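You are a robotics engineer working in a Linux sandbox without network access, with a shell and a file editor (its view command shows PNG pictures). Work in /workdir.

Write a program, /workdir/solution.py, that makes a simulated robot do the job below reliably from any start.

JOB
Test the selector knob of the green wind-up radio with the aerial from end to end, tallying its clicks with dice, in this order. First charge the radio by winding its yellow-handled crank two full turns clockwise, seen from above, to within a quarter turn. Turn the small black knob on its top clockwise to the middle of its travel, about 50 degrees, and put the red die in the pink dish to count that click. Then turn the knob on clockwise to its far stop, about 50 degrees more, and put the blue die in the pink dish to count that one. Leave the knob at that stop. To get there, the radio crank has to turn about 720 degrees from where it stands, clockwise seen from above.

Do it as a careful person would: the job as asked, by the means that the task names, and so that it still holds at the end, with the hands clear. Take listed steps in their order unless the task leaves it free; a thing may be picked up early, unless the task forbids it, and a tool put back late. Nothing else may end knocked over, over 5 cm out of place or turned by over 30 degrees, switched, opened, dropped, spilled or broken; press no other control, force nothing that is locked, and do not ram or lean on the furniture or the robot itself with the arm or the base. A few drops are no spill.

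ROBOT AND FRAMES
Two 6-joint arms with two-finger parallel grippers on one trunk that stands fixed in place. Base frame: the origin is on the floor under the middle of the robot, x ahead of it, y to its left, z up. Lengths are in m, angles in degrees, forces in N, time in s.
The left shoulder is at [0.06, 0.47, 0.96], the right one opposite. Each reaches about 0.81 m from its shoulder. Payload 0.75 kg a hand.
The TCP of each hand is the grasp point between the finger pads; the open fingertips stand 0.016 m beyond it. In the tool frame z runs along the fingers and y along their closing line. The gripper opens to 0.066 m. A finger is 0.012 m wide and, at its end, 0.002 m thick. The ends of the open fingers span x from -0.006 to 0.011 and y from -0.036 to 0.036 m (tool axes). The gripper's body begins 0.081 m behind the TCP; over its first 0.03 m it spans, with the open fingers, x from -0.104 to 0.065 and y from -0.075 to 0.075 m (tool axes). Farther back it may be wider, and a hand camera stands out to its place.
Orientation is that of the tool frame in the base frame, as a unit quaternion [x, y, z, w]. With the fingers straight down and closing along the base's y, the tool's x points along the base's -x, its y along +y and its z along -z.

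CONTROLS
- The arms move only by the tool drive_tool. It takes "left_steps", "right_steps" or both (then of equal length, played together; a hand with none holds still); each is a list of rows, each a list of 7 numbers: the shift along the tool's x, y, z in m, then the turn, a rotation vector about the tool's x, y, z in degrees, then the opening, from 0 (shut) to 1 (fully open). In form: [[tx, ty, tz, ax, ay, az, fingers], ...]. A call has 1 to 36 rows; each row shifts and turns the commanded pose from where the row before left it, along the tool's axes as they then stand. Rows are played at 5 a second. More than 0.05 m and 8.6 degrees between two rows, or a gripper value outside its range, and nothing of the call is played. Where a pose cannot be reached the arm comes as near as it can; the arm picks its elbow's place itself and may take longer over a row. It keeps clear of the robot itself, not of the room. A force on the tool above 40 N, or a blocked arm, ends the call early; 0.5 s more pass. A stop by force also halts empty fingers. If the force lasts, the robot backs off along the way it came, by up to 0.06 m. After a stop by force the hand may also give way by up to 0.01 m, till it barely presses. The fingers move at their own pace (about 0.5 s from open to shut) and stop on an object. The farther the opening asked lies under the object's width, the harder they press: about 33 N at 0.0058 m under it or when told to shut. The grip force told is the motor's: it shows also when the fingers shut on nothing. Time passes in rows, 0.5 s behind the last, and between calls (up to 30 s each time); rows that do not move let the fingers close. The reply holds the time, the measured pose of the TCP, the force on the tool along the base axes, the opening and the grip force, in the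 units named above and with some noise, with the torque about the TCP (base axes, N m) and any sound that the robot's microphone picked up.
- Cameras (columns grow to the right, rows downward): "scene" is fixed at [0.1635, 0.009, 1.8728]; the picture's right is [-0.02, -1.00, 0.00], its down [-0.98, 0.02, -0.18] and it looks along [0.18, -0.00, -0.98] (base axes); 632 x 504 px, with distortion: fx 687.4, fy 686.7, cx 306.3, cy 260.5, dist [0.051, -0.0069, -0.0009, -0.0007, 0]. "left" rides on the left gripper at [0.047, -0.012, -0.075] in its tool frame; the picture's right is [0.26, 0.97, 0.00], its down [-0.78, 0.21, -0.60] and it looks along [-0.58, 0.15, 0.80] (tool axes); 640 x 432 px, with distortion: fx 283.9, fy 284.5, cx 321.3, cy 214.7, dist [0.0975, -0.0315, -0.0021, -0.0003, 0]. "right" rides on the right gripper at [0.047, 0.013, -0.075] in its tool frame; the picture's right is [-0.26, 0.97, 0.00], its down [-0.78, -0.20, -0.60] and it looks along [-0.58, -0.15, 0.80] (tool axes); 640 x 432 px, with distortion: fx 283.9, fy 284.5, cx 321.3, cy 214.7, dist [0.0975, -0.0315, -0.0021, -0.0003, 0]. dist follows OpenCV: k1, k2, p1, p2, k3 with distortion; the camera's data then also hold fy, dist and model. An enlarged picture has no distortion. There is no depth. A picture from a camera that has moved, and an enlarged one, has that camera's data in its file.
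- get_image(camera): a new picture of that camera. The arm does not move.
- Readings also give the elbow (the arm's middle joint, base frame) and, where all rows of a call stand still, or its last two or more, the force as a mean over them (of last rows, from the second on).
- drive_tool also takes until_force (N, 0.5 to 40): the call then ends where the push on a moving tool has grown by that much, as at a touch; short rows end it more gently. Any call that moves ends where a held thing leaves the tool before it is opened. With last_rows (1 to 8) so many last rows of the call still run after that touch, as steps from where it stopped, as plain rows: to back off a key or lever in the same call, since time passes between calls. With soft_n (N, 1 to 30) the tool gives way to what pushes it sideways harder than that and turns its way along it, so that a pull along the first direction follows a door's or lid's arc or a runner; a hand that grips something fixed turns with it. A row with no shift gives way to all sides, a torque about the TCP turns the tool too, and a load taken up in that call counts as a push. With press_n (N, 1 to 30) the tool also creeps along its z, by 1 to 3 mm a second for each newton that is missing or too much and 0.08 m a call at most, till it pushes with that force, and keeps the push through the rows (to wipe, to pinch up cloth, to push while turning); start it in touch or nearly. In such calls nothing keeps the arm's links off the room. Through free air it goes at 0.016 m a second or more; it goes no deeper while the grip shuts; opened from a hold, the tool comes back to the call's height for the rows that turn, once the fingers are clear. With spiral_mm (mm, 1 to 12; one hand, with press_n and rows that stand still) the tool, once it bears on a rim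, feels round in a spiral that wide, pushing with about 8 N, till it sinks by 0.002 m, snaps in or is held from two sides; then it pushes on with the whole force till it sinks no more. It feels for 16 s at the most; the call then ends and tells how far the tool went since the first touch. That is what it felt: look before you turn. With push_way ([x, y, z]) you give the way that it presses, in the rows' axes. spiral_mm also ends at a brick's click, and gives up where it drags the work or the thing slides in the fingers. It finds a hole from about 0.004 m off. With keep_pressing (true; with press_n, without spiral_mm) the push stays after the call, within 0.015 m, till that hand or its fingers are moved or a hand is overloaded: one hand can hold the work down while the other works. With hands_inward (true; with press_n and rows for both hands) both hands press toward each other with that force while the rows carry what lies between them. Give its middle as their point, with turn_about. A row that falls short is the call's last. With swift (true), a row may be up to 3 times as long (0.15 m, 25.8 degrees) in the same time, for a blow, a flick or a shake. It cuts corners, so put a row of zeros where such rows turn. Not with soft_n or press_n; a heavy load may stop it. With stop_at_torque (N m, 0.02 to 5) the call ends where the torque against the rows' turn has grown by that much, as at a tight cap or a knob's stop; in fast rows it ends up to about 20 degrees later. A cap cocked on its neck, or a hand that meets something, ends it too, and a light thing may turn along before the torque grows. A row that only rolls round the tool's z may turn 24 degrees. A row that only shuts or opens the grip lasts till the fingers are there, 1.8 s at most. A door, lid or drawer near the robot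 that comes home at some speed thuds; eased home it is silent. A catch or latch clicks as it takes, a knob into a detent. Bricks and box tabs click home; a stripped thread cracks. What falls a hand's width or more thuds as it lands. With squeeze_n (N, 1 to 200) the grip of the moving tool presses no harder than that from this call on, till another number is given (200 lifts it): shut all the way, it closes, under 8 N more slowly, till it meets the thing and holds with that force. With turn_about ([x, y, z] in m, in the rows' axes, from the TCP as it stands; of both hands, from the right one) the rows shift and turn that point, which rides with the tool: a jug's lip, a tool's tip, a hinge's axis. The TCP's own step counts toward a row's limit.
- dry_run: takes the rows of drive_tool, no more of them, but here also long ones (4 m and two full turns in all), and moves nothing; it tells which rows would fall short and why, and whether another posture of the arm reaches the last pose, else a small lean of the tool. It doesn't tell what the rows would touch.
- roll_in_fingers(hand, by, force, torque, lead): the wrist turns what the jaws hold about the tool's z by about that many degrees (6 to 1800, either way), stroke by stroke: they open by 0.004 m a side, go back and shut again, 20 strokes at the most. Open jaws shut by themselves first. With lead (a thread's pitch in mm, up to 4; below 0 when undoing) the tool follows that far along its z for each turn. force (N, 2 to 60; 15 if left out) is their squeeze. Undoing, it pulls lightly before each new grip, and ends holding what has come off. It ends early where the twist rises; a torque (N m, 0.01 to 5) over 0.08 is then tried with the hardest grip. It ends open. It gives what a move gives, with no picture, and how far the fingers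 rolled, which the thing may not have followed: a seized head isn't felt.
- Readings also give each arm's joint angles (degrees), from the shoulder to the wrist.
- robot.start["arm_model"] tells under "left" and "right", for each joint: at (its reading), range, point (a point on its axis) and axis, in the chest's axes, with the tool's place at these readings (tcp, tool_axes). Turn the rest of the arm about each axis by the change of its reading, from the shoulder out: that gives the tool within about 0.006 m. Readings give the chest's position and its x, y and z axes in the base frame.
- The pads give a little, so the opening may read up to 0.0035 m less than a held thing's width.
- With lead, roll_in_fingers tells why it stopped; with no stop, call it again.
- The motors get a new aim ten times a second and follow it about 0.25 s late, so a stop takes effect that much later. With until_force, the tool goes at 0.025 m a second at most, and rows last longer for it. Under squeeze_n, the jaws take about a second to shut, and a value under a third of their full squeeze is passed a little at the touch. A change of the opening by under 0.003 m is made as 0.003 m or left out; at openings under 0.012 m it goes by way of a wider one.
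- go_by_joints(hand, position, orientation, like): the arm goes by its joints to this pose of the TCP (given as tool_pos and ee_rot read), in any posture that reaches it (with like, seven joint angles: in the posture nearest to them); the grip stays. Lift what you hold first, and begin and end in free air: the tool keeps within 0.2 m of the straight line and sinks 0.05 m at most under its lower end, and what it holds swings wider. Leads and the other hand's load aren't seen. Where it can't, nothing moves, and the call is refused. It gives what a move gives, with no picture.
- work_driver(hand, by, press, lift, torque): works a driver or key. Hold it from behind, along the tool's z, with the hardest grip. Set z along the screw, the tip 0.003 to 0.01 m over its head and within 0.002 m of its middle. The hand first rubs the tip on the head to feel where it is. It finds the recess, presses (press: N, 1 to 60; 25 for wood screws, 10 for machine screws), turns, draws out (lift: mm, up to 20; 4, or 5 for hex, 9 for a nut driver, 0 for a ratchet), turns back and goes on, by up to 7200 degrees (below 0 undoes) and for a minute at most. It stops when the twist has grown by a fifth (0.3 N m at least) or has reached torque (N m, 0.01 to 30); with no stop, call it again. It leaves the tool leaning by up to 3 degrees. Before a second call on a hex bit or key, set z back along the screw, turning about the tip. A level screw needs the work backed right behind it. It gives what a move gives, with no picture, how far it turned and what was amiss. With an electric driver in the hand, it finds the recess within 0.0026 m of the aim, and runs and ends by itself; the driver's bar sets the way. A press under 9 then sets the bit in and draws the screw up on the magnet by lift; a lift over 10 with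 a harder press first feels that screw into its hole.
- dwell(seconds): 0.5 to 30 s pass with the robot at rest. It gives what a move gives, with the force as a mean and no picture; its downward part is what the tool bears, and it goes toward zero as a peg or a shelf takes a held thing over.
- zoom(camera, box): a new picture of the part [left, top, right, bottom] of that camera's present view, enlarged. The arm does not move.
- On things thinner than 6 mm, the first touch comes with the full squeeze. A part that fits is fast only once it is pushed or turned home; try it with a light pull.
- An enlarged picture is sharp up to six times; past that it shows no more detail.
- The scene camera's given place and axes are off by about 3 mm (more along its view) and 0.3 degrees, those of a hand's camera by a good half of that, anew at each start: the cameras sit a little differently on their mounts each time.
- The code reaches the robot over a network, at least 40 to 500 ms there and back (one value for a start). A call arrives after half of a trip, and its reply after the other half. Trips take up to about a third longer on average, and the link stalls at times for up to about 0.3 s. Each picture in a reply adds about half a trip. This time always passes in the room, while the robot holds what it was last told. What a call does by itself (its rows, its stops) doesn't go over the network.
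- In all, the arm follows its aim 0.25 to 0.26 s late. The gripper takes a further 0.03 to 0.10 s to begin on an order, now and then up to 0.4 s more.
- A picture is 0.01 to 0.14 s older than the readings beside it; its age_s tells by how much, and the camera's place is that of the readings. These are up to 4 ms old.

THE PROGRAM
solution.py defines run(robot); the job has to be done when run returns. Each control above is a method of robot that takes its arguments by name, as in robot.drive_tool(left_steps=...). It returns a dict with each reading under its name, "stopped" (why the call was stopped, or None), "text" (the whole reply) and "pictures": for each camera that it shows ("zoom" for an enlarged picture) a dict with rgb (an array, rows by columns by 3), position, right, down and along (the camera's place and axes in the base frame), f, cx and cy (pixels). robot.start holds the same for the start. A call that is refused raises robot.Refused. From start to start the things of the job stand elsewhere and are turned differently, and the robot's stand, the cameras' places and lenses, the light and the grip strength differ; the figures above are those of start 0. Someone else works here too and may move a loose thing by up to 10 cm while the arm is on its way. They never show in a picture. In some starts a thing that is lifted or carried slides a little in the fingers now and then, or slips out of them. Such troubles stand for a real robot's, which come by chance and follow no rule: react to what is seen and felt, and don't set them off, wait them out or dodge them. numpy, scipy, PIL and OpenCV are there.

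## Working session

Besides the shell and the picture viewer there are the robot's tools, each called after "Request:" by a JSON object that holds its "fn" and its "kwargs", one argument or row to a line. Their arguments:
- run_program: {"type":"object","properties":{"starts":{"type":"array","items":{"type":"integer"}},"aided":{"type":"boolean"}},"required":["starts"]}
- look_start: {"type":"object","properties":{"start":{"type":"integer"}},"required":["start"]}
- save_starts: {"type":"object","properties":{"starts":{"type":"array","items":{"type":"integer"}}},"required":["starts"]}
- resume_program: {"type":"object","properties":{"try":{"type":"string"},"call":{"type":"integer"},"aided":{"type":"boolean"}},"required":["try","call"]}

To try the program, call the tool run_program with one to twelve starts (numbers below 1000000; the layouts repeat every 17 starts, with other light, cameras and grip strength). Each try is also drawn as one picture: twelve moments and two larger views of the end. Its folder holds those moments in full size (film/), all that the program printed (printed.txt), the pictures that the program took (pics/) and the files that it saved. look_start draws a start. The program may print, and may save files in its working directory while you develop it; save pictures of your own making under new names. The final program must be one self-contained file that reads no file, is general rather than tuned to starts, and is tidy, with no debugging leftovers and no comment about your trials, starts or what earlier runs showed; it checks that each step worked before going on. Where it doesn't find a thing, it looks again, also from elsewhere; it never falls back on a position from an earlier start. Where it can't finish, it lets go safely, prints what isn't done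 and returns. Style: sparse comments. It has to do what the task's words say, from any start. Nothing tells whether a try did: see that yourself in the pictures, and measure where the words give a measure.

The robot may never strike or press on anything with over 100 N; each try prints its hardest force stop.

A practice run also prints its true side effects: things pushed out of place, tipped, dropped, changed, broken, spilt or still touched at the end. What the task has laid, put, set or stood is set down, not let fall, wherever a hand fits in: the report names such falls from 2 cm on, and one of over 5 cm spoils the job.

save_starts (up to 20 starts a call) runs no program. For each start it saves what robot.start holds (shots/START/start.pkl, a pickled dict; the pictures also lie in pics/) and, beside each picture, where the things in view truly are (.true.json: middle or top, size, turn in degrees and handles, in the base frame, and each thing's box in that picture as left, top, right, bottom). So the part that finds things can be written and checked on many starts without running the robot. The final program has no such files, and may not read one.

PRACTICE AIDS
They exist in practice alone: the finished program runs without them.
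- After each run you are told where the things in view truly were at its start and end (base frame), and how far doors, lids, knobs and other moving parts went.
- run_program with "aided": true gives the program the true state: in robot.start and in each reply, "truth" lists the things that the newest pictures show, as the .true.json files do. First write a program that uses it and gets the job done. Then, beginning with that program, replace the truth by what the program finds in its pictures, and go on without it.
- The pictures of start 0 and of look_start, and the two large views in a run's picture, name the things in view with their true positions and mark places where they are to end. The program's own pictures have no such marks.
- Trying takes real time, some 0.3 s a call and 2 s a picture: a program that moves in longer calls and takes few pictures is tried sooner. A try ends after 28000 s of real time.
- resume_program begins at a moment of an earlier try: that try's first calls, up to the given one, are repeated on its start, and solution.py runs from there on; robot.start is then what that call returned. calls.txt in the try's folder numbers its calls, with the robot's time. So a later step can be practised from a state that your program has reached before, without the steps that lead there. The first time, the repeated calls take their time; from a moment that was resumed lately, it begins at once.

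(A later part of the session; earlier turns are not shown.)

View /workdir/dev/s.png

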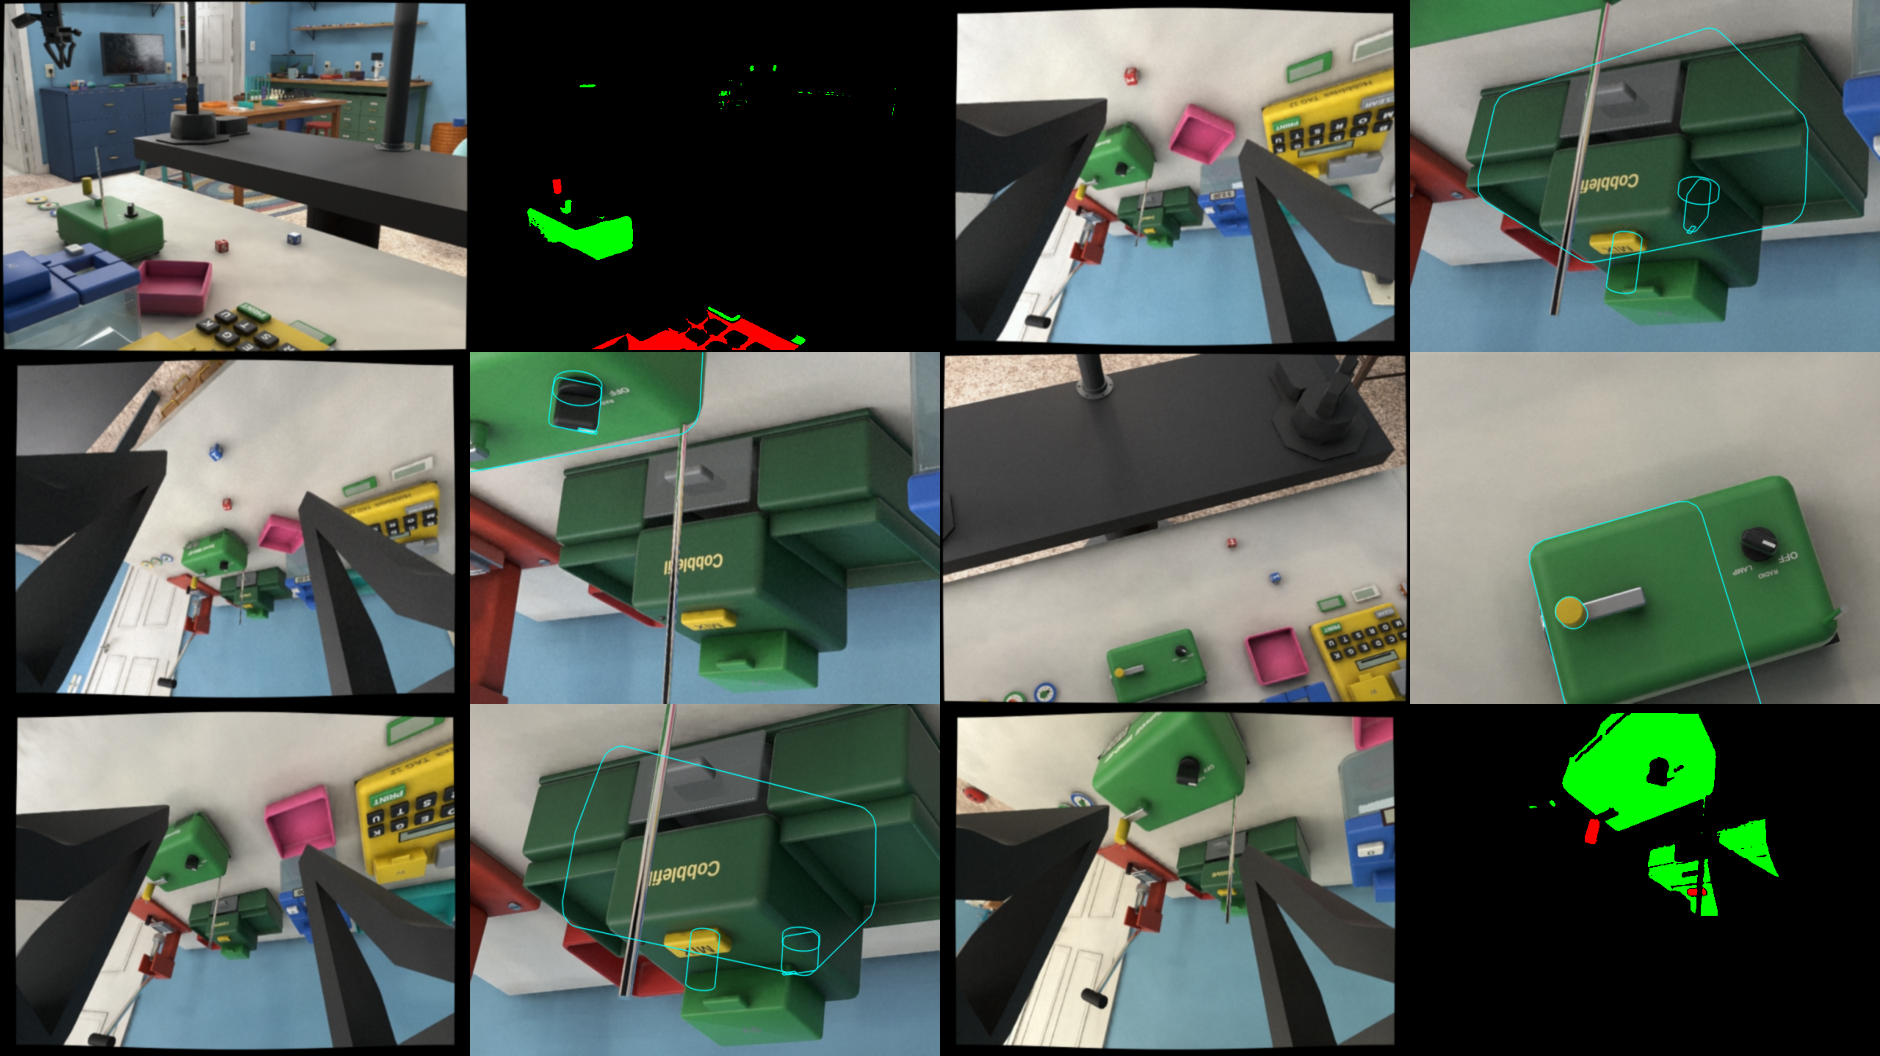

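```bash
cd /workdir && wc -l src/*.py dev/*.py && cat src/a_head.py src/b_shapes.py src/c_fit.py
```

```text
    59 src/a_head.py
    82 src/b_shapes.py
   158 src/c_fit.py
   181 src/d_find.py
   276 src/e_arm.py
   217 src/f_plan.py
   396 src/g_job.py
    15 dev/bar.py
    63 dev/dims.py
    54 dev/dims2.py
    32 dev/dims3.py
    33 dev/dims4.py
    34 dev/e1.py
    29 dev/e2.py
    56 dev/e3.py
     5 dev/ed.py
    23 dev/err.py
    26 dev/fr.py
    26 dev/lib.py
    22 dev/load.py
    21 dev/mkres.py
    18 dev/mont.py
     6 dev/ps.py
    11 dev/q.py
    28 dev/replay.py
    18 dev/rv.py
    10 dev/sheet.py
    13 dev/sm.py
    32 dev/stiff.py
    31 dev/stiff2.py
    26 dev/stiff3.py
    23 dev/sv.py
    24 dev/t1.py
    39 dev/t2.py
    11 dev/tfind.py
    25 dev/tplan.py
    13 dev/wd.py
    35 dev/wrap.py
    22 dev/x1.py
    37 dev/x2.py
  2230 total
"""Wind the radio, turn its knob through both clicks and count each click with a die in the dish."""
import itertools
from collections import namedtuple
from contextlib import suppress

import cv2
import numpy as np
from scipy.ndimage import gaussian_filter1d
from scipy.spatial.transform import Rotation

UP = np.array([0.0, 0.0, 1.0])

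# Sizes in m. Places on the radio are in its own frame: x to the back, y to the knob's end, z from the table.
TABLE = 0.75
BODY = np.array([0.110, 0.170, 0.070])
PIVOT = np.array([0.0, -0.030, 0.070])
CRANK = 0.035
BAR_LENGTH, BAR_WIDTH, BAR_HEIGHT = 0.051, 0.010, 0.085
HANDLE_RADIUS, HANDLE_FOOT, HANDLE_TOP = 0.008, 0.088, 0.114
KNOB = np.array([-0.012, 0.052, 0.070])
DISC_RADIUS, DISC_TOP = 0.011, 0.0045
BLADE = np.array([0.022, 0.008, 0.020])
AERIAL = np.array([0.045, 0.075, 0.200])
KNOB_OFF, CLICK = 50.0, 50.0
DIE = 0.018
DISH = np.array([0.100, 0.100, 0.030])
DISH_FLOOR = 0.004
FINGERTIP, MAX_OPENING = 0.016, 0.066


class Failure(Exception):
    """A step that cannot be finished."""


def turn(vector):
    """Rotation matrix of a rotation vector in degrees."""
    return cv2.Rodrigues(np.radians(np.asarray(vector, float)))[0]


def turn_of(matrix):
    return Rotation.from_matrix(matrix).as_rotvec(degrees=True)


def yaw(degrees):
    return turn([0, 0, degrees])


def heading(vector):
    return float(np.degrees(np.arctan2(vector[1], vector[0])))


def wrap(degrees, period=360.0):
    return (degrees + period / 2) % period - period / 2


def tool_axes(azimuth, pitch, lean=0.0):
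    """Fingers down, closing across the azimuth, their tips pitched along it and leant to its left."""
    return yaw(azimuth) @ turn([lean, 0, 0]) @ turn([0, -pitch, 0]) @ np.diag([-1.0, 1.0, -1.0])


# ---------------------------------------------------------------- shapes

Part = namedtuple("Part", "points colour hidden_by samples")


def rounded_box(size, radius):
    steps = np.radians([0, 30, 60, 90])
    octant = np.unique(np.round([[np.cos(a) * np.cos(b), np.sin(a) * np.cos(b), np.sin(b)]
                                 for a in steps for b in steps], 9), axis=0)
    half = np.asarray(size) / 2
    corner = half - radius + radius * octant
    return np.vstack([corner * signs for signs in itertools.product((-1, 1), repeat=3)]) + UP * half[2]


def prism(width, radius, foot, top):
    """An upright square with rounded corners; a cylinder if the radius is half the width."""
    a = np.radians(np.arange(6, 360, 12))
    ring = np.c_[np.cos(a), np.sin(a)]
    ring = radius * ring + np.sign(ring) * (width / 2 - radius)
    return np.vstack([np.c_[ring, np.full(a.size, z)] for z in (foot, top)])


def lattice(*axes):
    return np.array(list(itertools.product(*axes)), float)


BODY_SHAPE = rounded_box(BODY - 0.003 * UP, 0.012) + 0.003 * UP
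HANDLE_SHAPE = prism(2 * HANDLE_RADIUS, HANDLE_RADIUS, HANDLE_FOOT, HANDLE_TOP)
DISC_SHAPE = prism(2 * DISC_RADIUS, DISC_RADIUS, 0.0, DISC_TOP)
BLADE_SHAPE = rounded_box(BLADE, 0.0025)
POINTER_SHAPE = lattice((0.0025, 0.011), (-0.001, 0.001), (BLADE[2], BLADE[2] + 0.0003))
DIE_SHAPE = rounded_box([DIE] * 3, 0.002)
DISH_SHAPE = prism(DISH[0], 0.008, 0.0, DISH[2])


def foot_of(thing):
    return np.array([thing["x"], thing["y"], thing["z"]])


def on(thing, points):
    """Points of a thing's own frame in the base frame."""
    return np.asarray(points) @ yaw(thing["yaw"]).T + foot_of(thing)


def thing_at(foot, **more):
    return dict(zip("xyz", map(float, foot)), **more)


def crank_end(angle):
    """The handle's axis, at table level in the radio's frame."""
    return (PIVOT + yaw(angle)[:, 0] * CRANK) * [1, 1, 0]


def radio_parts(radio):
    knob = yaw(radio["knob"]).T
    return {"body": Part(on(radio, BODY_SHAPE), "green", ["handle", "blade"], 100),
            "handle": Part(on(radio, HANDLE_SHAPE + crank_end(radio["crank"])), "yellow", [], 40),
            "disc": Part(on(radio, DISC_SHAPE + KNOB), "black", ["blade", "handle"], 30),
            "blade": Part(on(radio, BLADE_SHAPE @ knob + KNOB), "black", ["disc", "pointer", "handle"], 40),
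            "pointer": Part(on(radio, POINTER_SHAPE @ knob + KNOB), "white", ["handle"], 14)}


def die_parts(die):
    return {"die": Part(on(die, DIE_SHAPE), die["colour"], [], 60)}


def die_top_parts(die):
    """Glare can wash out all of a die but its top."""
    return {"die": Part(on(die, DIE_SHAPE[DIE_SHAPE[:, 2] > DIE / 2]), die["colour"], [], 60)}


def dish_parts(dish):
    return {"dish": Part(on(dish, DISH_SHAPE * [dish["size"], dish["size"], 1]), "pink", [], 100)}


def finger_section(z, opening, side):
    """Corners of a finger's cross-section, in the tool frame."""
    back = FINGERTIP - z
    across = np.array([0.094 * back, 0.002 + 0.45 * back])
    return lattice((-0.0025 - 0.355 * back, 0.0074 + 0.195 * back), side * (opening / 2 + across), (z,))


# ---------------------------------------------------------------- pictures

HUES = {"green": (125, 32, 0.3), "yellow": (50, 14, 0.5), "red": (3, 14, 0.38), "blue": (220, 24, 0.23),
        "pink": (333, 15, 0.35)}
MIXES = {"green": (-0.5, 1, -0.5), "yellow": (1, 0, -1), "red": (1, -0.3, -0.7), "blue": (-1, 0, 1),
         "pink": (0.67, -1, 0.33), "black": (0, -1, 0), "white": (0.5, 0, 0.5)}


def white_balance(rgb):
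    """Gains that give the picture's pale parts, mostly the table, one standard tint."""
    pixels = rgb[::4, ::4].reshape(-1, 3)
    top = pixels.max(1)
    pale = pixels[(top > 100) & (top < 250) & (pixels.min(1) > 0.7 * top)]
    if len(pale) < 500:
        return np.ones(3, np.float32)
    gains = np.float32([1, 0.97, 0.92]) / np.median(pale, axis=0)
    return gains / gains[1]


class View:
    """A picture without distortion or colour cast, with its camera."""

    def __init__(self, picture, gains=None):
        self.position = np.array(picture["position"], float)
        self.axes = np.array([picture[k] for k in ("right", "down", "along")], float)
        self.focal = np.array([picture["f"], picture.get("fy", picture["f"])], float)
        self.centre = np.array([picture["cx"], picture["cy"]], float)
        rgb = np.ascontiguousarray(picture["rgb"])
        if "dist" in picture:
            matrix = np.vstack([np.c_[np.diag(self.focal), self.centre], [0, 0, 1]])
            rgb = cv2.undistort(rgb, matrix, np.array(picture["dist"], float))
        self.valid = cv2.erode((rgb.max(2) > 0).astype(np.uint8), np.ones((5, 5), np.uint8),
                               borderValue=0) > 0
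        rgb = cv2.GaussianBlur(rgb.astype(np.float32), (0, 0), 0.7)
        self.gains = white_balance(rgb) if gains is None else gains
        self.rgb = rgb * self.gains
        self.size = np.array(rgb.shape[1::-1])
        self.screens = []
        self.layers = {}

    def depth(self, points):
        return (points - self.position) @ self.axes[2]

    def project(self, points):
        local = (points - self.position) @ self.axes.T
        return local[..., :2] / np.maximum(local[..., 2:], 0.005) * self.focal + self.centre

    def on_level(self, pixel, z):
        ray = np.append((np.asarray(pixel) - self.centre) / self.focal, 1.0) @ self.axes
        return self.position + ray * (z - self.position[2]) / min(ray[2], -1e-3)

    def sample(self, image, pixels):
        """Values under these pixels, and which of them lie in the picture."""
        inside = ((pixels >= 0) & (pixels <= self.size - 1)).all(-1)
        u, v = np.moveaxis(np.rint(np.clip(pixels, 0, self.size - 1)).astype(int), -1, 0)
        return image[v, u], inside & self.valid[v, u]

    def strength(self, colour):
        """A picture that is bright on things of that colour and linear across their edges."""
        if colour not in self.layers:
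            self.layers[colour] = self.rgb @ np.array(MIXES[colour], np.float32)
        return self.layers[colour]

    def mask(self, colour):
        hue, saturation, value = cv2.split(cv2.cvtColor(self.rgb / 255, cv2.COLOR_RGB2HSV))
        middle, width, least = HUES[colour]
        return (np.abs(wrap(hue - middle)) < width) & (saturation > least) & (value > 0.1) & self.valid


def outline(pixels):
    """Vertex numbers, edge vectors and outward normals of the convex hull."""
    order = cv2.convexHull(pixels.astype(np.float32), returnPoints=False)[:, 0]
    edges = pixels[np.roll(order, -1)] - pixels[order]
    normals = np.c_[edges[:, 1], -edges[:, 0]] / (np.linalg.norm(edges, axis=1)[:, None] + 1e-9)
    return order, edges, normals


def covered(pixels, hull_pixels, margin):
    order, _, normals = outline(hull_pixels)
    return (pixels @ normals.T - (hull_pixels[order] * normals).sum(1)).max(1) < margin


def find_edges(view, parts, pixels, name, reach):
    """Look across a part's predicted outline for its true edge."""
    points, colour, hidden_by, count = parts[name]
    order, edges, normals = outline(pixels[name])
    ends = np.cumsum(np.linalg.norm(edges, axis=1))
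    along = (np.arange(count) + 0.5) * ends[-1] / count
    k = np.searchsorted(ends, along)
    share = 1 - (ends[k] - along) / np.diff(ends, prepend=0)[k]
    weights = np.zeros((count, len(points)))
    weights[np.arange(count), order[k]] = 1 - share
    weights[np.arange(count), np.roll(order, -1)[k]] = share
    spots, normals = weights @ pixels[name], normals[k]
    scale = view.focal[0] / max(view.depth(points.mean(0)), 0.03)
    span = int(np.clip(reach * scale, 3, 90)) + 2
    keep = view.sample(view.valid, spots + 3 * normals)[1] & view.sample(view.valid, spots - 3 * normals)[1]
    for other in hidden_by:
        keep &= ~covered(spots, pixels[other], 0.0003 * scale)
    for screen in view.screens:
        keep &= ~covered(spots, screen, 0.002 * scale)
    steps = np.arange(-span, span + 1)
    grid = spots[:, None] + steps[:, None] * normals[:, None]
    image = view.strength(colour)
    tangents = np.c_[-normals[:, 1], normals[:, 0]][:, None]
    profile = np.mean([cv2.remap(image, (grid + s * tangents).astype(np.float32), None, cv2.INTER_LINEAR,
                                 borderMode=cv2.BORDER_REPLICATE) for s in (-1.5, 0, 1.5)], axis=0)
    drop = -gaussian_filter1d(profile, 1.0, axis=1, order=1) * view.sample(view.valid, grid)[1]
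    score = (drop * np.exp(-0.5 * (steps / span) ** 2))[:, 2:-2]
    best = score.argmax(1) + 2
    before, peak, after = (drop[np.arange(count), best + s] for s in (-1, 0, 1))
    shift = np.clip((after - before) / (2 * np.maximum(2 * peak - before - after, 1e-6)), -0.5, 0.5)
    found = keep & (peak > 2.0) & (peak >= before) & (peak >= after)
    target = spots + (steps[best] + shift)[:, None] * normals
    return weights[found], normals[found], target[found], scale, keep.sum()


def fit(view, build, guess, spread, reaches):
    """Fit a model's outlines to a picture.

    build(state) gives convex parts; the values named in spread are free, with that prior deviation.
    Returns the state and, for each part, the share of its visible outline that lies on an edge.
    """
    names = list(spread)

    def state_at(x):
        return {**guess, **{n: guess[n] + v * spread[n] for n, v in zip(names, x)}}

    def shown(x):
        parts = build(state_at(x))
        return parts, {name: view.project(part.points) for name, part in parts.items()}

    def misses(x):
        pixels = shown(x)[1]
        return {name: ((weights @ pixels[name] - target) * normals).sum(1) / scale
                for name, (weights, normals, target, scale, _) in edges.items()}

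    def stacked(x):
        return np.concatenate(list(misses(x).values()))

    x = np.zeros(len(names))
    for reach in reaches:
        parts, pixels = shown(x)
        edges = {name: find_edges(view, parts, pixels, name, reach) for name in parts if parts[name].samples}
        grain = np.concatenate([np.full(len(e[0]), max(0.0003, 0.5 / e[3])) for e in edges.values()])
        miss = stacked(x)
        slope = np.array([(stacked(x + 0.01 * e) - miss) / 0.01 for e in np.eye(len(x))]).T
        step = np.zeros(len(x))
        for soft in np.geomspace(reach, reach / 8, 6):
            weight = 1 / (1 + ((miss + slope @ step) / np.maximum(soft, grain)) ** 2) / (3 * grain) ** 2
            normal = slope.T @ (slope * weight[:, None]) + np.eye(len(x))
            step = np.linalg.solve(normal, -slope.T @ (weight * miss) - x)
        x = x + step
    support = {name: (np.abs(miss) < max(0.0008, 1.2 / edges[name][3])).sum()
               / max(edges[name][4], 0.3 * parts[name].samples) for name, miss in misses(x).items()}
    return state_at(x), support
```

```bash
cd /workdir && cat src/d_find.py src/e_arm.py
```

```text
# ---------------------------------------------------------------- finding things

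def silhouette(view, points):
    pixels = view.project(points)
    return pixels[outline(pixels)[0]].astype(np.float32)


def blobs(view, colour, shape, height):
    """Patches of a colour, each with the foot of a thing that would show there and its size relative to it."""
    scale = view.focal[0] / max(view.position[2] - TABLE, 0.1)
    gap = int(0.004 * scale) | 1
    mask = cv2.morphologyEx(view.mask(colour).astype(np.uint8), cv2.MORPH_CLOSE, np.ones((gap, gap), np.uint8))
    for contour in cv2.findContours(mask, cv2.RETR_LIST, cv2.CHAIN_APPROX_SIMPLE)[0]:
        moments = cv2.moments(cv2.convexHull(contour))
        if moments["m00"] < 12:
            continue
        middle = np.array([moments["m10"], moments["m01"]]) / moments["m00"]
        foot = view.on_level(middle, TABLE + height) - height * UP
        if 0.15 < foot[0] < 0.8 and abs(foot[1]) < 0.6:
            yield foot, moments["m00"] / cv2.contourArea(silhouette(view, shape + foot))


def share(view, mask, points):
    """For each row of points, the share of those in the picture that lie on the mask."""
    values, seen = view.sample(mask, view.project(points))
    return (values & seen).sum(-1) / np.maximum(seen.sum(-1), 0.5 * seen.shape[-1])


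def radio_guesses(view):
    """Poses of the radio round each yellow patch that could be its handle, the likeliest first."""
    green = view.mask("green")
    top = lattice(np.linspace(-0.045, 0.045, 5), np.linspace(-0.075, 0.075, 7), (BODY[2] - 0.003,))
    dark = view.rgb[..., 1]
    guesses = []
    for foot, size in blobs(view, "yellow", HANDLE_SHAPE, (HANDLE_FOOT + HANDLE_TOP) / 2):
        if not 0.25 < size < 2.0:
            continue
        radios = [thing_at(foot - yaw(a) @ crank_end(c), yaw=a, crank=c, knob=KNOB_OFF)
                  for a in range(-180, 180, 6) for c in range(-180, 180, 15)]
        tops = np.array([on(radio, top) for radio in radios])
        knobs = np.array([on(radio, KNOB + 0.008 * UP) for radio in radios])
        level = np.median(view.sample(dark, view.project(tops))[0], axis=1)
        knob = 1 - view.sample(dark, view.project(knobs))[0] / np.maximum(level, 1)
        scores = share(view, green, tops) + 0.6 * np.clip(knob, 0, 0.6)
        guesses.append((scores.max(), radios[scores.argmax()]))
    return [radio for score, radio in sorted(guesses, key=lambda g: -g[0]) if score > 0.8][:3]


def crank_angle(view, radio):
    angles = np.arange(-180, 180, 4)
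    core = prism(HANDLE_RADIUS, HANDLE_RADIUS / 2, HANDLE_FOOT + 0.004, HANDLE_TOP - 0.002)
    scores = share(view, view.mask("yellow"), np.array([on(radio, core + crank_end(a)) for a in angles]))
    return heading(sum(s ** 3 * yaw(a)[:, 0] for a, s in zip(angles, scores))) if scores.max() > 0.4 else None


def knob_angle(view, radio):
    """The way of the white pointer on the black blade."""
    angles = np.arange(KNOB_OFF - 2 * CLICK - 20, KNOB_OFF + 21, 2)
    line = lattice(np.linspace(0.004, 0.009, 6), (0,), (BLADE[2],))
    beside = lattice(np.linspace(-0.008, 0.008, 7), (-0.0026, 0.0026), (BLADE[2] - 0.0005,))

    def brightness(points):
        pixels = view.project(np.array([on(radio, points @ yaw(a).T + KNOB) for a in angles]))
        return view.sample(view.rgb[..., 1], pixels)[0].mean(1)

    return float(angles[(brightness(line) - 1.5 * brightness(beside)).argmax()])


def best_fit(view, build, guess, name, angles, spread, reaches):
    """Fit from several starting angles and keep the best supported result."""
    results = [fit(view, build, {**guess, name: a}, spread, reaches) for a in angles]
    return max(results, key=lambda result: sum(result[1].values()))


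def find_radio(eye):
    spread = dict(x=0.01, y=0.01, z=eye.level_spread, yaw=5, crank=8)
    for guess in radio_guesses(eye.whole):
        view = eye.closeup(on(guess, 0.06 * UP), 0.14)
        radio, support = fit(view, radio_parts, guess, spread, (0.012, 0.008, 0.005, 0.003))
        radio["knob"] = knob_angle(view, radio)
        radio, support = fit(view, radio_parts, radio, dict(spread, knob=8), (0.002, 0.0015))
        if support["body"] > 0.4 and support["handle"] > 0.5 and support["disc"] + support["blade"] > 0.7:
            return radio
    return None


def find_dish(eye):
    spread = dict(x=0.01, y=0.01, z=eye.level_spread, yaw=20, size=0.02)
    patches = [p for p in blobs(eye.whole, "pink", DISH_SHAPE, DISH[2] / 2) if 0.4 < p[1] < 1.5]
    for foot, _ in sorted(patches, key=lambda p: abs(p[1] - 1))[:3]:
        view = eye.closeup(foot + DISH[2] / 2 * UP, 0.11)
        dish, support = best_fit(view, dish_parts, thing_at(foot, size=1.0), "yaw", (0, 30, 60), spread,
                                 (0.02, 0.012, 0.006, 0.003, 0.002))
        if support["dish"] > 0.45:
            return dish
    return None


def looks_like_die(view, die):
    """A patch of the colour that bears pale numerals and ends at the outline."""
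    hull = silhouette(view, on(die, DIE_SHAPE))

    def region(factor):
        corners = np.rint(hull.mean(0) + (hull - hull.mean(0)) * factor).astype(np.int32)
        return cv2.fillConvexPoly(np.zeros(view.valid.shape, np.uint8), corners, 1) > 0

    mask = view.mask(die["colour"])
    inner, ring = region(0.9), region(1.6) & ~region(1.2)
    return inner.any() and ring.any() and 0.35 < mask[inner].mean() < 0.97 and mask[ring].mean() < 0.15


def die_patches(view, colour):
    """Feet of the patches that are about a die's size, the best match first."""
    patches = [p for p in blobs(view, colour, DIE_SHAPE, DIE / 2) if 0.2 < p[1] < 1.9]
    return [foot for foot, size in sorted(patches, key=lambda p: abs(np.log(p[1] / 0.85)))]


def fit_die(eye, foot, colour):
    """The die at about this place and its support, which is 0 if none is there."""
    view = eye.closeup(foot + DIE / 2 * UP, 0.04)
    spread = dict(x=0.005, y=0.005, z=eye.level_spread, yaw=20)
    die, support = max((best_fit(view, build, thing_at(foot, colour=colour), "yaw", (0, 30, 60), spread,
                                 (0.005, 0.003, 0.002, 0.0015)) for build in (die_parts, die_top_parts)),
                       key=lambda result: result[1]["die"])
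    return die, support["die"] * (support["die"] > 0.55 and looks_like_die(view, die))


def find_die(eye, colour):
    best, most = None, 0
    for foot in die_patches(eye.whole, colour)[:7]:
        die, support = fit_die(eye, foot, colour)
        if support > most:
            best, most = die, support
        if most > 0.85:
            break
    return best


FINDERS = {"radio": find_radio, "dish": find_dish,
           "red": lambda eye: find_die(eye, "red"), "blue": lambda eye: find_die(eye, "blue")}


def find_clutter(view, known):
    """Points over those parts of the table where other coloured things show."""
    places = lattice(np.arange(0.2, 0.8, 0.012), np.arange(-0.45, 0.45, 0.012), (TABLE + 0.025,))
    pixels = view.project(places)
    colours, seen = view.sample(view.rgb, pixels)
    tints = colours / (colours.sum(1, keepdims=True) + 15)
    taken = seen & (np.linalg.norm(tints - np.median(tints[seen], axis=0), axis=1) > 0.1)
    for points in known:
        taken &= ~covered(pixels, view.project(points), 6)
    return np.vstack([places[taken], places[taken] + 0.022 * UP])


class Eye:
    """A camera that gives views in the base frame."""

    level_spread = 0.002

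    def __init__(self, robot, camera):
        self.robot, self.camera, self.whole = robot, camera, None

    def framed(self, picture, gains=None):
        return View(picture, gains)

    def picture(self):
        return self.robot.get_image(camera=self.camera)["pictures"][self.camera]

    def view(self):
        self.whole = self.framed(self.picture())
        return self.whole

    def closeup(self, point, radius):
        """An enlarged view round a point; the camera has not moved since the last view."""
        whole = self.whole
        half = np.clip(whole.focal[0] * radius / max(whole.depth(point), 0.03) / whole.size[0], 1 / 12, 0.49)
        half = half * whole.size
        middle = np.clip(whole.project(point), half, whole.size - half)
        box = [int(v) for v in (*(middle - half), *(middle + half))]
        return self.framed(self.robot.zoom(camera=self.camera, box=box)["pictures"]["zoom"], whole.gains)

# ---------------------------------------------------------------- arms

# Degrees by which each joint's command has to lead it, moving down and up its range.
LEAD = np.array([[-0.2, -2.0, -0.8, -0.2, -0.25, -0.2], [0.2, -0.15, 0.15, 0.2, 0.25, 0.2]])
# N m for each further degree of lead.
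STIFFNESS = np.array([2.5, 3.7, 3.7, 1.0, 1.0, 0.45])
# Degrees by which the joints' readings may be off.
OFFSET_SPREAD = np.array([2.0, 1.6, 2.0, 4.0, 4.0, 4.0])
CRUISE = TABLE + 0.27
TUCK_RADIUS, TUCK_HEIGHT, PARK_AZIMUTH = 0.35, TABLE + 0.32, 42.0


def line(start, end, step=0.025):
    """Poses from after start up to end, a row apart."""
    shift, swing = end[0] - start[0], turn_of(end[1] @ start[1].T)
    count = int(max(np.linalg.norm(shift) / step, np.linalg.norm(swing) / 6)) + 1
    return [(start[0] + shift * t, turn(swing * t) @ start[1]) for t in np.arange(1, count + 1) / count]


def path(*poses, step=0.025):
    return [pose for start, end in zip(poses, poses[1:]) for pose in line(start, end, step)]


def backed(pose, distance):
    return pose[0] - distance * pose[1][:, 2], pose[1]


def raised(pose, height):
    return pose[0] + height * UP, pose[1]


def at_cruise(pose):
    return backed(pose, max(CRUISE - pose[0][2], 0) / max(-pose[1][2, 2], 0.5))


class Arm(Eye):
    """An arm and its camera. Poses are the readings, corrected by joint offsets which that camera measures."""

    level_spread = 0.006

    def __init__(self, robot, side):
        super().__init__(robot, side)
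        model, chest = robot.start["arm_model"][side], np.array(robot.start["chest position"])
        self.side = side
        self.live = [i for i, (low, high) in enumerate(model["range"]) if high > low]
        self.zero, self.joint_axes = np.array(model["at"])[self.live], np.array(model["axis"])[self.live]
        self.joint_points = np.array(model["point"])[self.live] + chest
        self.home = chest + model["tcp"], Rotation.from_matrix(np.array(model["tool_axes"]).T).as_matrix()
        self.shoulder, elbow, wrist = self.joint_points[[1, 2, 4]]
        self.span = np.linalg.norm(elbow - self.shoulder) + np.linalg.norm(wrist - elbow)
        self.hand_length = np.linalg.norm(self.home[0] - wrist)
        self.offsets, self.calibrated, self.mounts = np.zeros(6), False, []
        self.opening, self.held = 1.0, None
        self.read(robot.start)
        self.lose_aim()

    def forward(self, joints):
        """The tool's pose at these joint angles, and its Jacobian per radian."""
        axes, origin, spins, points = np.eye(3), np.zeros(3), [], []
        for axis, point, angle in zip(self.joint_axes, self.joint_points, joints - self.zero):
            spins.append(axes @ axis)
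            points.append(axes @ point + origin)
            step = turn(axis * angle)
            origin, axes = origin + axes @ (point - step @ point), axes @ step
        position = axes @ self.home[0] + origin
        return position, axes @ self.home[1], np.hstack([np.cross(spins, position - points), spins]).T

    def solve(self, position, axes, joints):
        for _ in range(40):
            now, now_axes, jacobian = self.forward(joints)
            miss = np.append(position - now, cv2.Rodrigues(axes @ now_axes.T)[0])
            if np.abs(miss).max() < 3e-5:
                break
            step = np.linalg.solve(jacobian.T @ jacobian + 1e-5 * np.eye(6), jacobian.T @ miss)
            joints = joints + np.degrees(step) / max(1, np.abs(step).max() / 0.2)
        if np.abs(miss).max() > 0.003:
            raise Failure(f"a pose is out of the {self.side} arm's reach")
        return joints

    def read(self, reply):
        self.reading = (np.array(reply[f"{self.side}_tool_pos"]),
                        Rotation.from_quat(reply[f"{self.side}_ee_rot"]).as_matrix())
        self.joints = self.solve(*self.reading, np.array(reply[f"{self.side}_joint angles"])[self.live])
        self.width, self.force = reply[f"{self.side}_gripper_width"], reply[f"{self.side}_contact_force"]

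    def lose_aim(self):
        """The commanded pose is only roughly known until the arm is parked again."""
        self.lead, self.aim, self.aim_known = LEAD.copy(), self.joints + np.clip(0, *LEAD), False
        self.bias = np.zeros(6)

    @property
    def pose(self):
        return self.forward(self.joints + self.offsets)[:2]

    def azimuth_to(self, point):
        return heading(point - self.shoulder)

    def within_reach(self, pose):
        """The pose, drawn in level towards the shoulder if the arm would be fully stretched."""
        way = backed(pose, self.hand_length)[0] - self.shoulder
        excess = np.hypot(*way[:2]) - np.sqrt(max((self.span - 0.006) ** 2 - way[2] ** 2, 0))
        return pose[0] - max(excess, 0) * yaw(heading(way))[:, 0], pose[1]

    # Moving

    def play(self, rows, **options):
        for first in range(0, len(rows), 36):
            steps = [[*map(float, row), self.opening] for row in rows[first:first + 36]]
            reply = self.robot.drive_tool(**{f"{self.side}_steps": steps}, **options)
            self.read(reply)
            if reply["stopped"]:
                self.lose_aim()
                raise Failure(f"the {self.side} arm was {reply['stopped']}")

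    def command(self, aims):
        rows, last = [], self.forward(self.aim)[:2]
        for aim in aims:
            for pose in line(last, self.forward(aim)[:2], 0.045):
                rows.append(np.append(last[1].T @ (pose[0] - last[0]), turn_of(last[1].T @ pose[1])))
                last = pose
        self.aim = aims[-1]
        self.play(rows + [np.zeros(6)])

    def lead_for(self, force, joints):
        return self.forward(joints)[2][:3].T @ force / STIFFNESS

    def follow(self, poses, forces=None):
        """Pass through these poses. Each joint's command leads it by its friction and by the force to exert."""
        joints = anchor = self.joints
        way, lead, aims = np.zeros(6), self.aim - self.joints - self.bias, []
        for pose, force in zip(poses, itertools.repeat(np.zeros(3)) if forces is None else forces):
            joints = self.solve(*self.within_reach(pose), joints + self.offsets) - self.offsets
            moved = np.abs(joints - anchor) > 0.07
            way, anchor = np.where(moved, np.sign(joints - anchor), way), np.where(moved, joints, anchor)
            lead = np.select([way < 0, way > 0], self.lead, lead)
            if not aims:
                aims.append(0.3 * self.aim + 0.7 * (self.joints + lead + self.bias))
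            self.bias = self.lead_for(force, joints)
            aims.append(joints + lead + self.bias)
        self.command(aims)
        if forces is None:
            measured = np.clip(self.aim - self.joints, self.lead - 0.8, self.lead + 0.8)
            self.lead = np.clip(np.where([way < 0, way > 0], measured, self.lead), LEAD - 1.3, LEAD + 1.3)

    def exert(self, force):
        """Change the push on what the hand touches, without moving."""
        lead = np.clip(self.aim - self.bias - self.joints, self.lead.min(0), self.lead.max(0))
        self.bias = self.lead_for(force, self.joints)
        self.command(np.linspace(self.aim, self.joints + lead + self.bias, 4)[1:])

    def relax(self):
        self.exert(np.zeros(3))

    def move(self, *poses, step=0.025):
        self.follow(path(self.pose, *poses, step=step))

    def off(self, pose):
        position, axes = self.pose
        return max(np.linalg.norm(pose[0] - position), 0.0006 * np.linalg.norm(turn_of(pose[1] @ axes.T)))

    def settle(self, pose, tolerance=0.0012, tries=4):
        for _ in range(tries):
            if self.off(pose) < tolerance:
                break
            self.move(pose, step=0.008)
        if self.off(pose) > tolerance + 0.006:
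            raise Failure(f"the {self.side} hand does not get to its place")

    def tucked(self, azimuth):
        position = (self.shoulder + TUCK_RADIUS * yaw(azimuth)[:, 0]) * [1, 1, 0] + TUCK_HEIGHT * UP
        return position, tool_axes(azimuth, 0)

    def swing(self, azimuth):
        """Poses that back out along the fingers, draw the arm in and turn it to that azimuth."""
        high = at_cruise(self.pose)
        now = self.azimuth_to(high[0])
        return [high] + [self.tucked(a) for a in np.linspace(now, azimuth, int(abs(azimuth - now) / 15) + 2)]

    def travel(self, pose):
        high = at_cruise(pose)
        way = self.swing(self.azimuth_to(high[0]))
        self.move(*(way if len(way) > 4 else way[:1]), high)
        self.move(pose)

    def park(self):
        azimuth = PARK_AZIMUTH if self.side == "left" else -PARK_AZIMUTH
        position, axes = self.tucked(azimuth)
        if np.linalg.norm(position - self.pose[0]) > 0.06:
            self.move(*self.swing(azimuth))
        if not self.aim_known:
            like = np.zeros(7)
            like[self.live] = self.solve(position, axes, self.joints)
            self.read(self.robot.go_by_joints(hand=self.side, position=position.tolist(), like=like.tolist(),
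                                              orientation=Rotation.from_matrix(axes).as_quat().tolist()))
            self.aim, self.aim_known = like[self.live], True
        self.lead = LEAD.copy()

    def open_on_the_way(self, width):
        self.opening, self.held = min(width / MAX_OPENING, 1.0), None

    def open(self, width):
        self.open_on_the_way(width)
        self.play([np.zeros(6)] * 2)

    def grip(self, force, least, most, what):
        self.opening = 0.0
        # A thing that settles between the pads may stop the call; the width tells whether it is held.
        for _ in range(2):
            with suppress(Failure):
                self.play([np.zeros(6)] * 4, squeeze_n=force)
                break
        if not least < self.width < most:
            raise Failure(f"the fingers did not close on {what}")

    # Seeing

    def in_base(self, points):
        position, axes = self.pose
        return points @ axes.T + position

    @property
    def mount(self):
        return np.median(self.mounts, axis=0) if self.mounts else np.zeros(3)

    def framed(self, picture, gains=None):
        view = View(picture, gains)
        view.position = self.in_base((view.position - self.reading[0]) @ self.reading[1] + self.mount)
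        view.axes = view.axes @ self.reading[1] @ self.pose[1].T
        screens = [np.vstack([finger_section(z, self.width, side) for z in (FINGERTIP, -0.045)]) for side in (-1, 1)]
        screens += [] if self.held is None else [self.held]
        view.screens = [view.project(self.in_base(points)) for points in screens]
        return view

    def view(self):
        picture = self.picture()
        if len(self.mounts) < 5 and self.opening > 0.35:
            self.check_mount(self.framed(picture))
        self.whole = self.framed(picture)
        return self.whole

    def check_mount(self, view):
        """The fingertips in the picture tell how the camera sits on the hand."""
        mount = self.mount
        position, axes = self.pose

        def fingers(state):
            parts = {}
            for side in (-1, 1):
                tip, root = ((finger_section(z, self.width, side) + mount - foot_of(state)) @ axes.T + position
                             for z in (FINGERTIP, -0.014))
                parts[side] = Part(np.vstack([tip, root]), "black", [("root", side)], 70)
                parts["root", side] = Part(root, "black", [], 0)
            return parts

        view.screens = []
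        state, support = fit(view, fingers, thing_at(mount), dict(x=0.002, y=0.002, z=0.002),
                             (0.005, 0.003, 0.002, 0.001))
        if min(support.values()) > 0.7:
            self.mounts.append(foot_of(state))

    def align(self, view, build, thing, spread, reaches, trust, nudge=(0, 0, 0, 0, 0, 0)):
        """Fit a thing and the joint offsets to a view. Returns the thing, its support and the offsets."""
        position, axes = self.pose

        def offsets(state):
            return self.offsets + [state[joint] for joint in range(6)]

        def seen(state):
            true_position, true_axes, _ = self.forward(self.joints + offsets(state))
            return {name: part._replace(points=(part.points - true_position) @ true_axes @ axes.T + position)
                    for name, part in build(state).items()}

        state, support = fit(view, seen, {**thing, **dict(enumerate(nudge))},
                             {**spread, **dict(enumerate(OFFSET_SPREAD / trust))}, reaches)
        return {key: state[key] for key in thing}, support, offsets(state)
```

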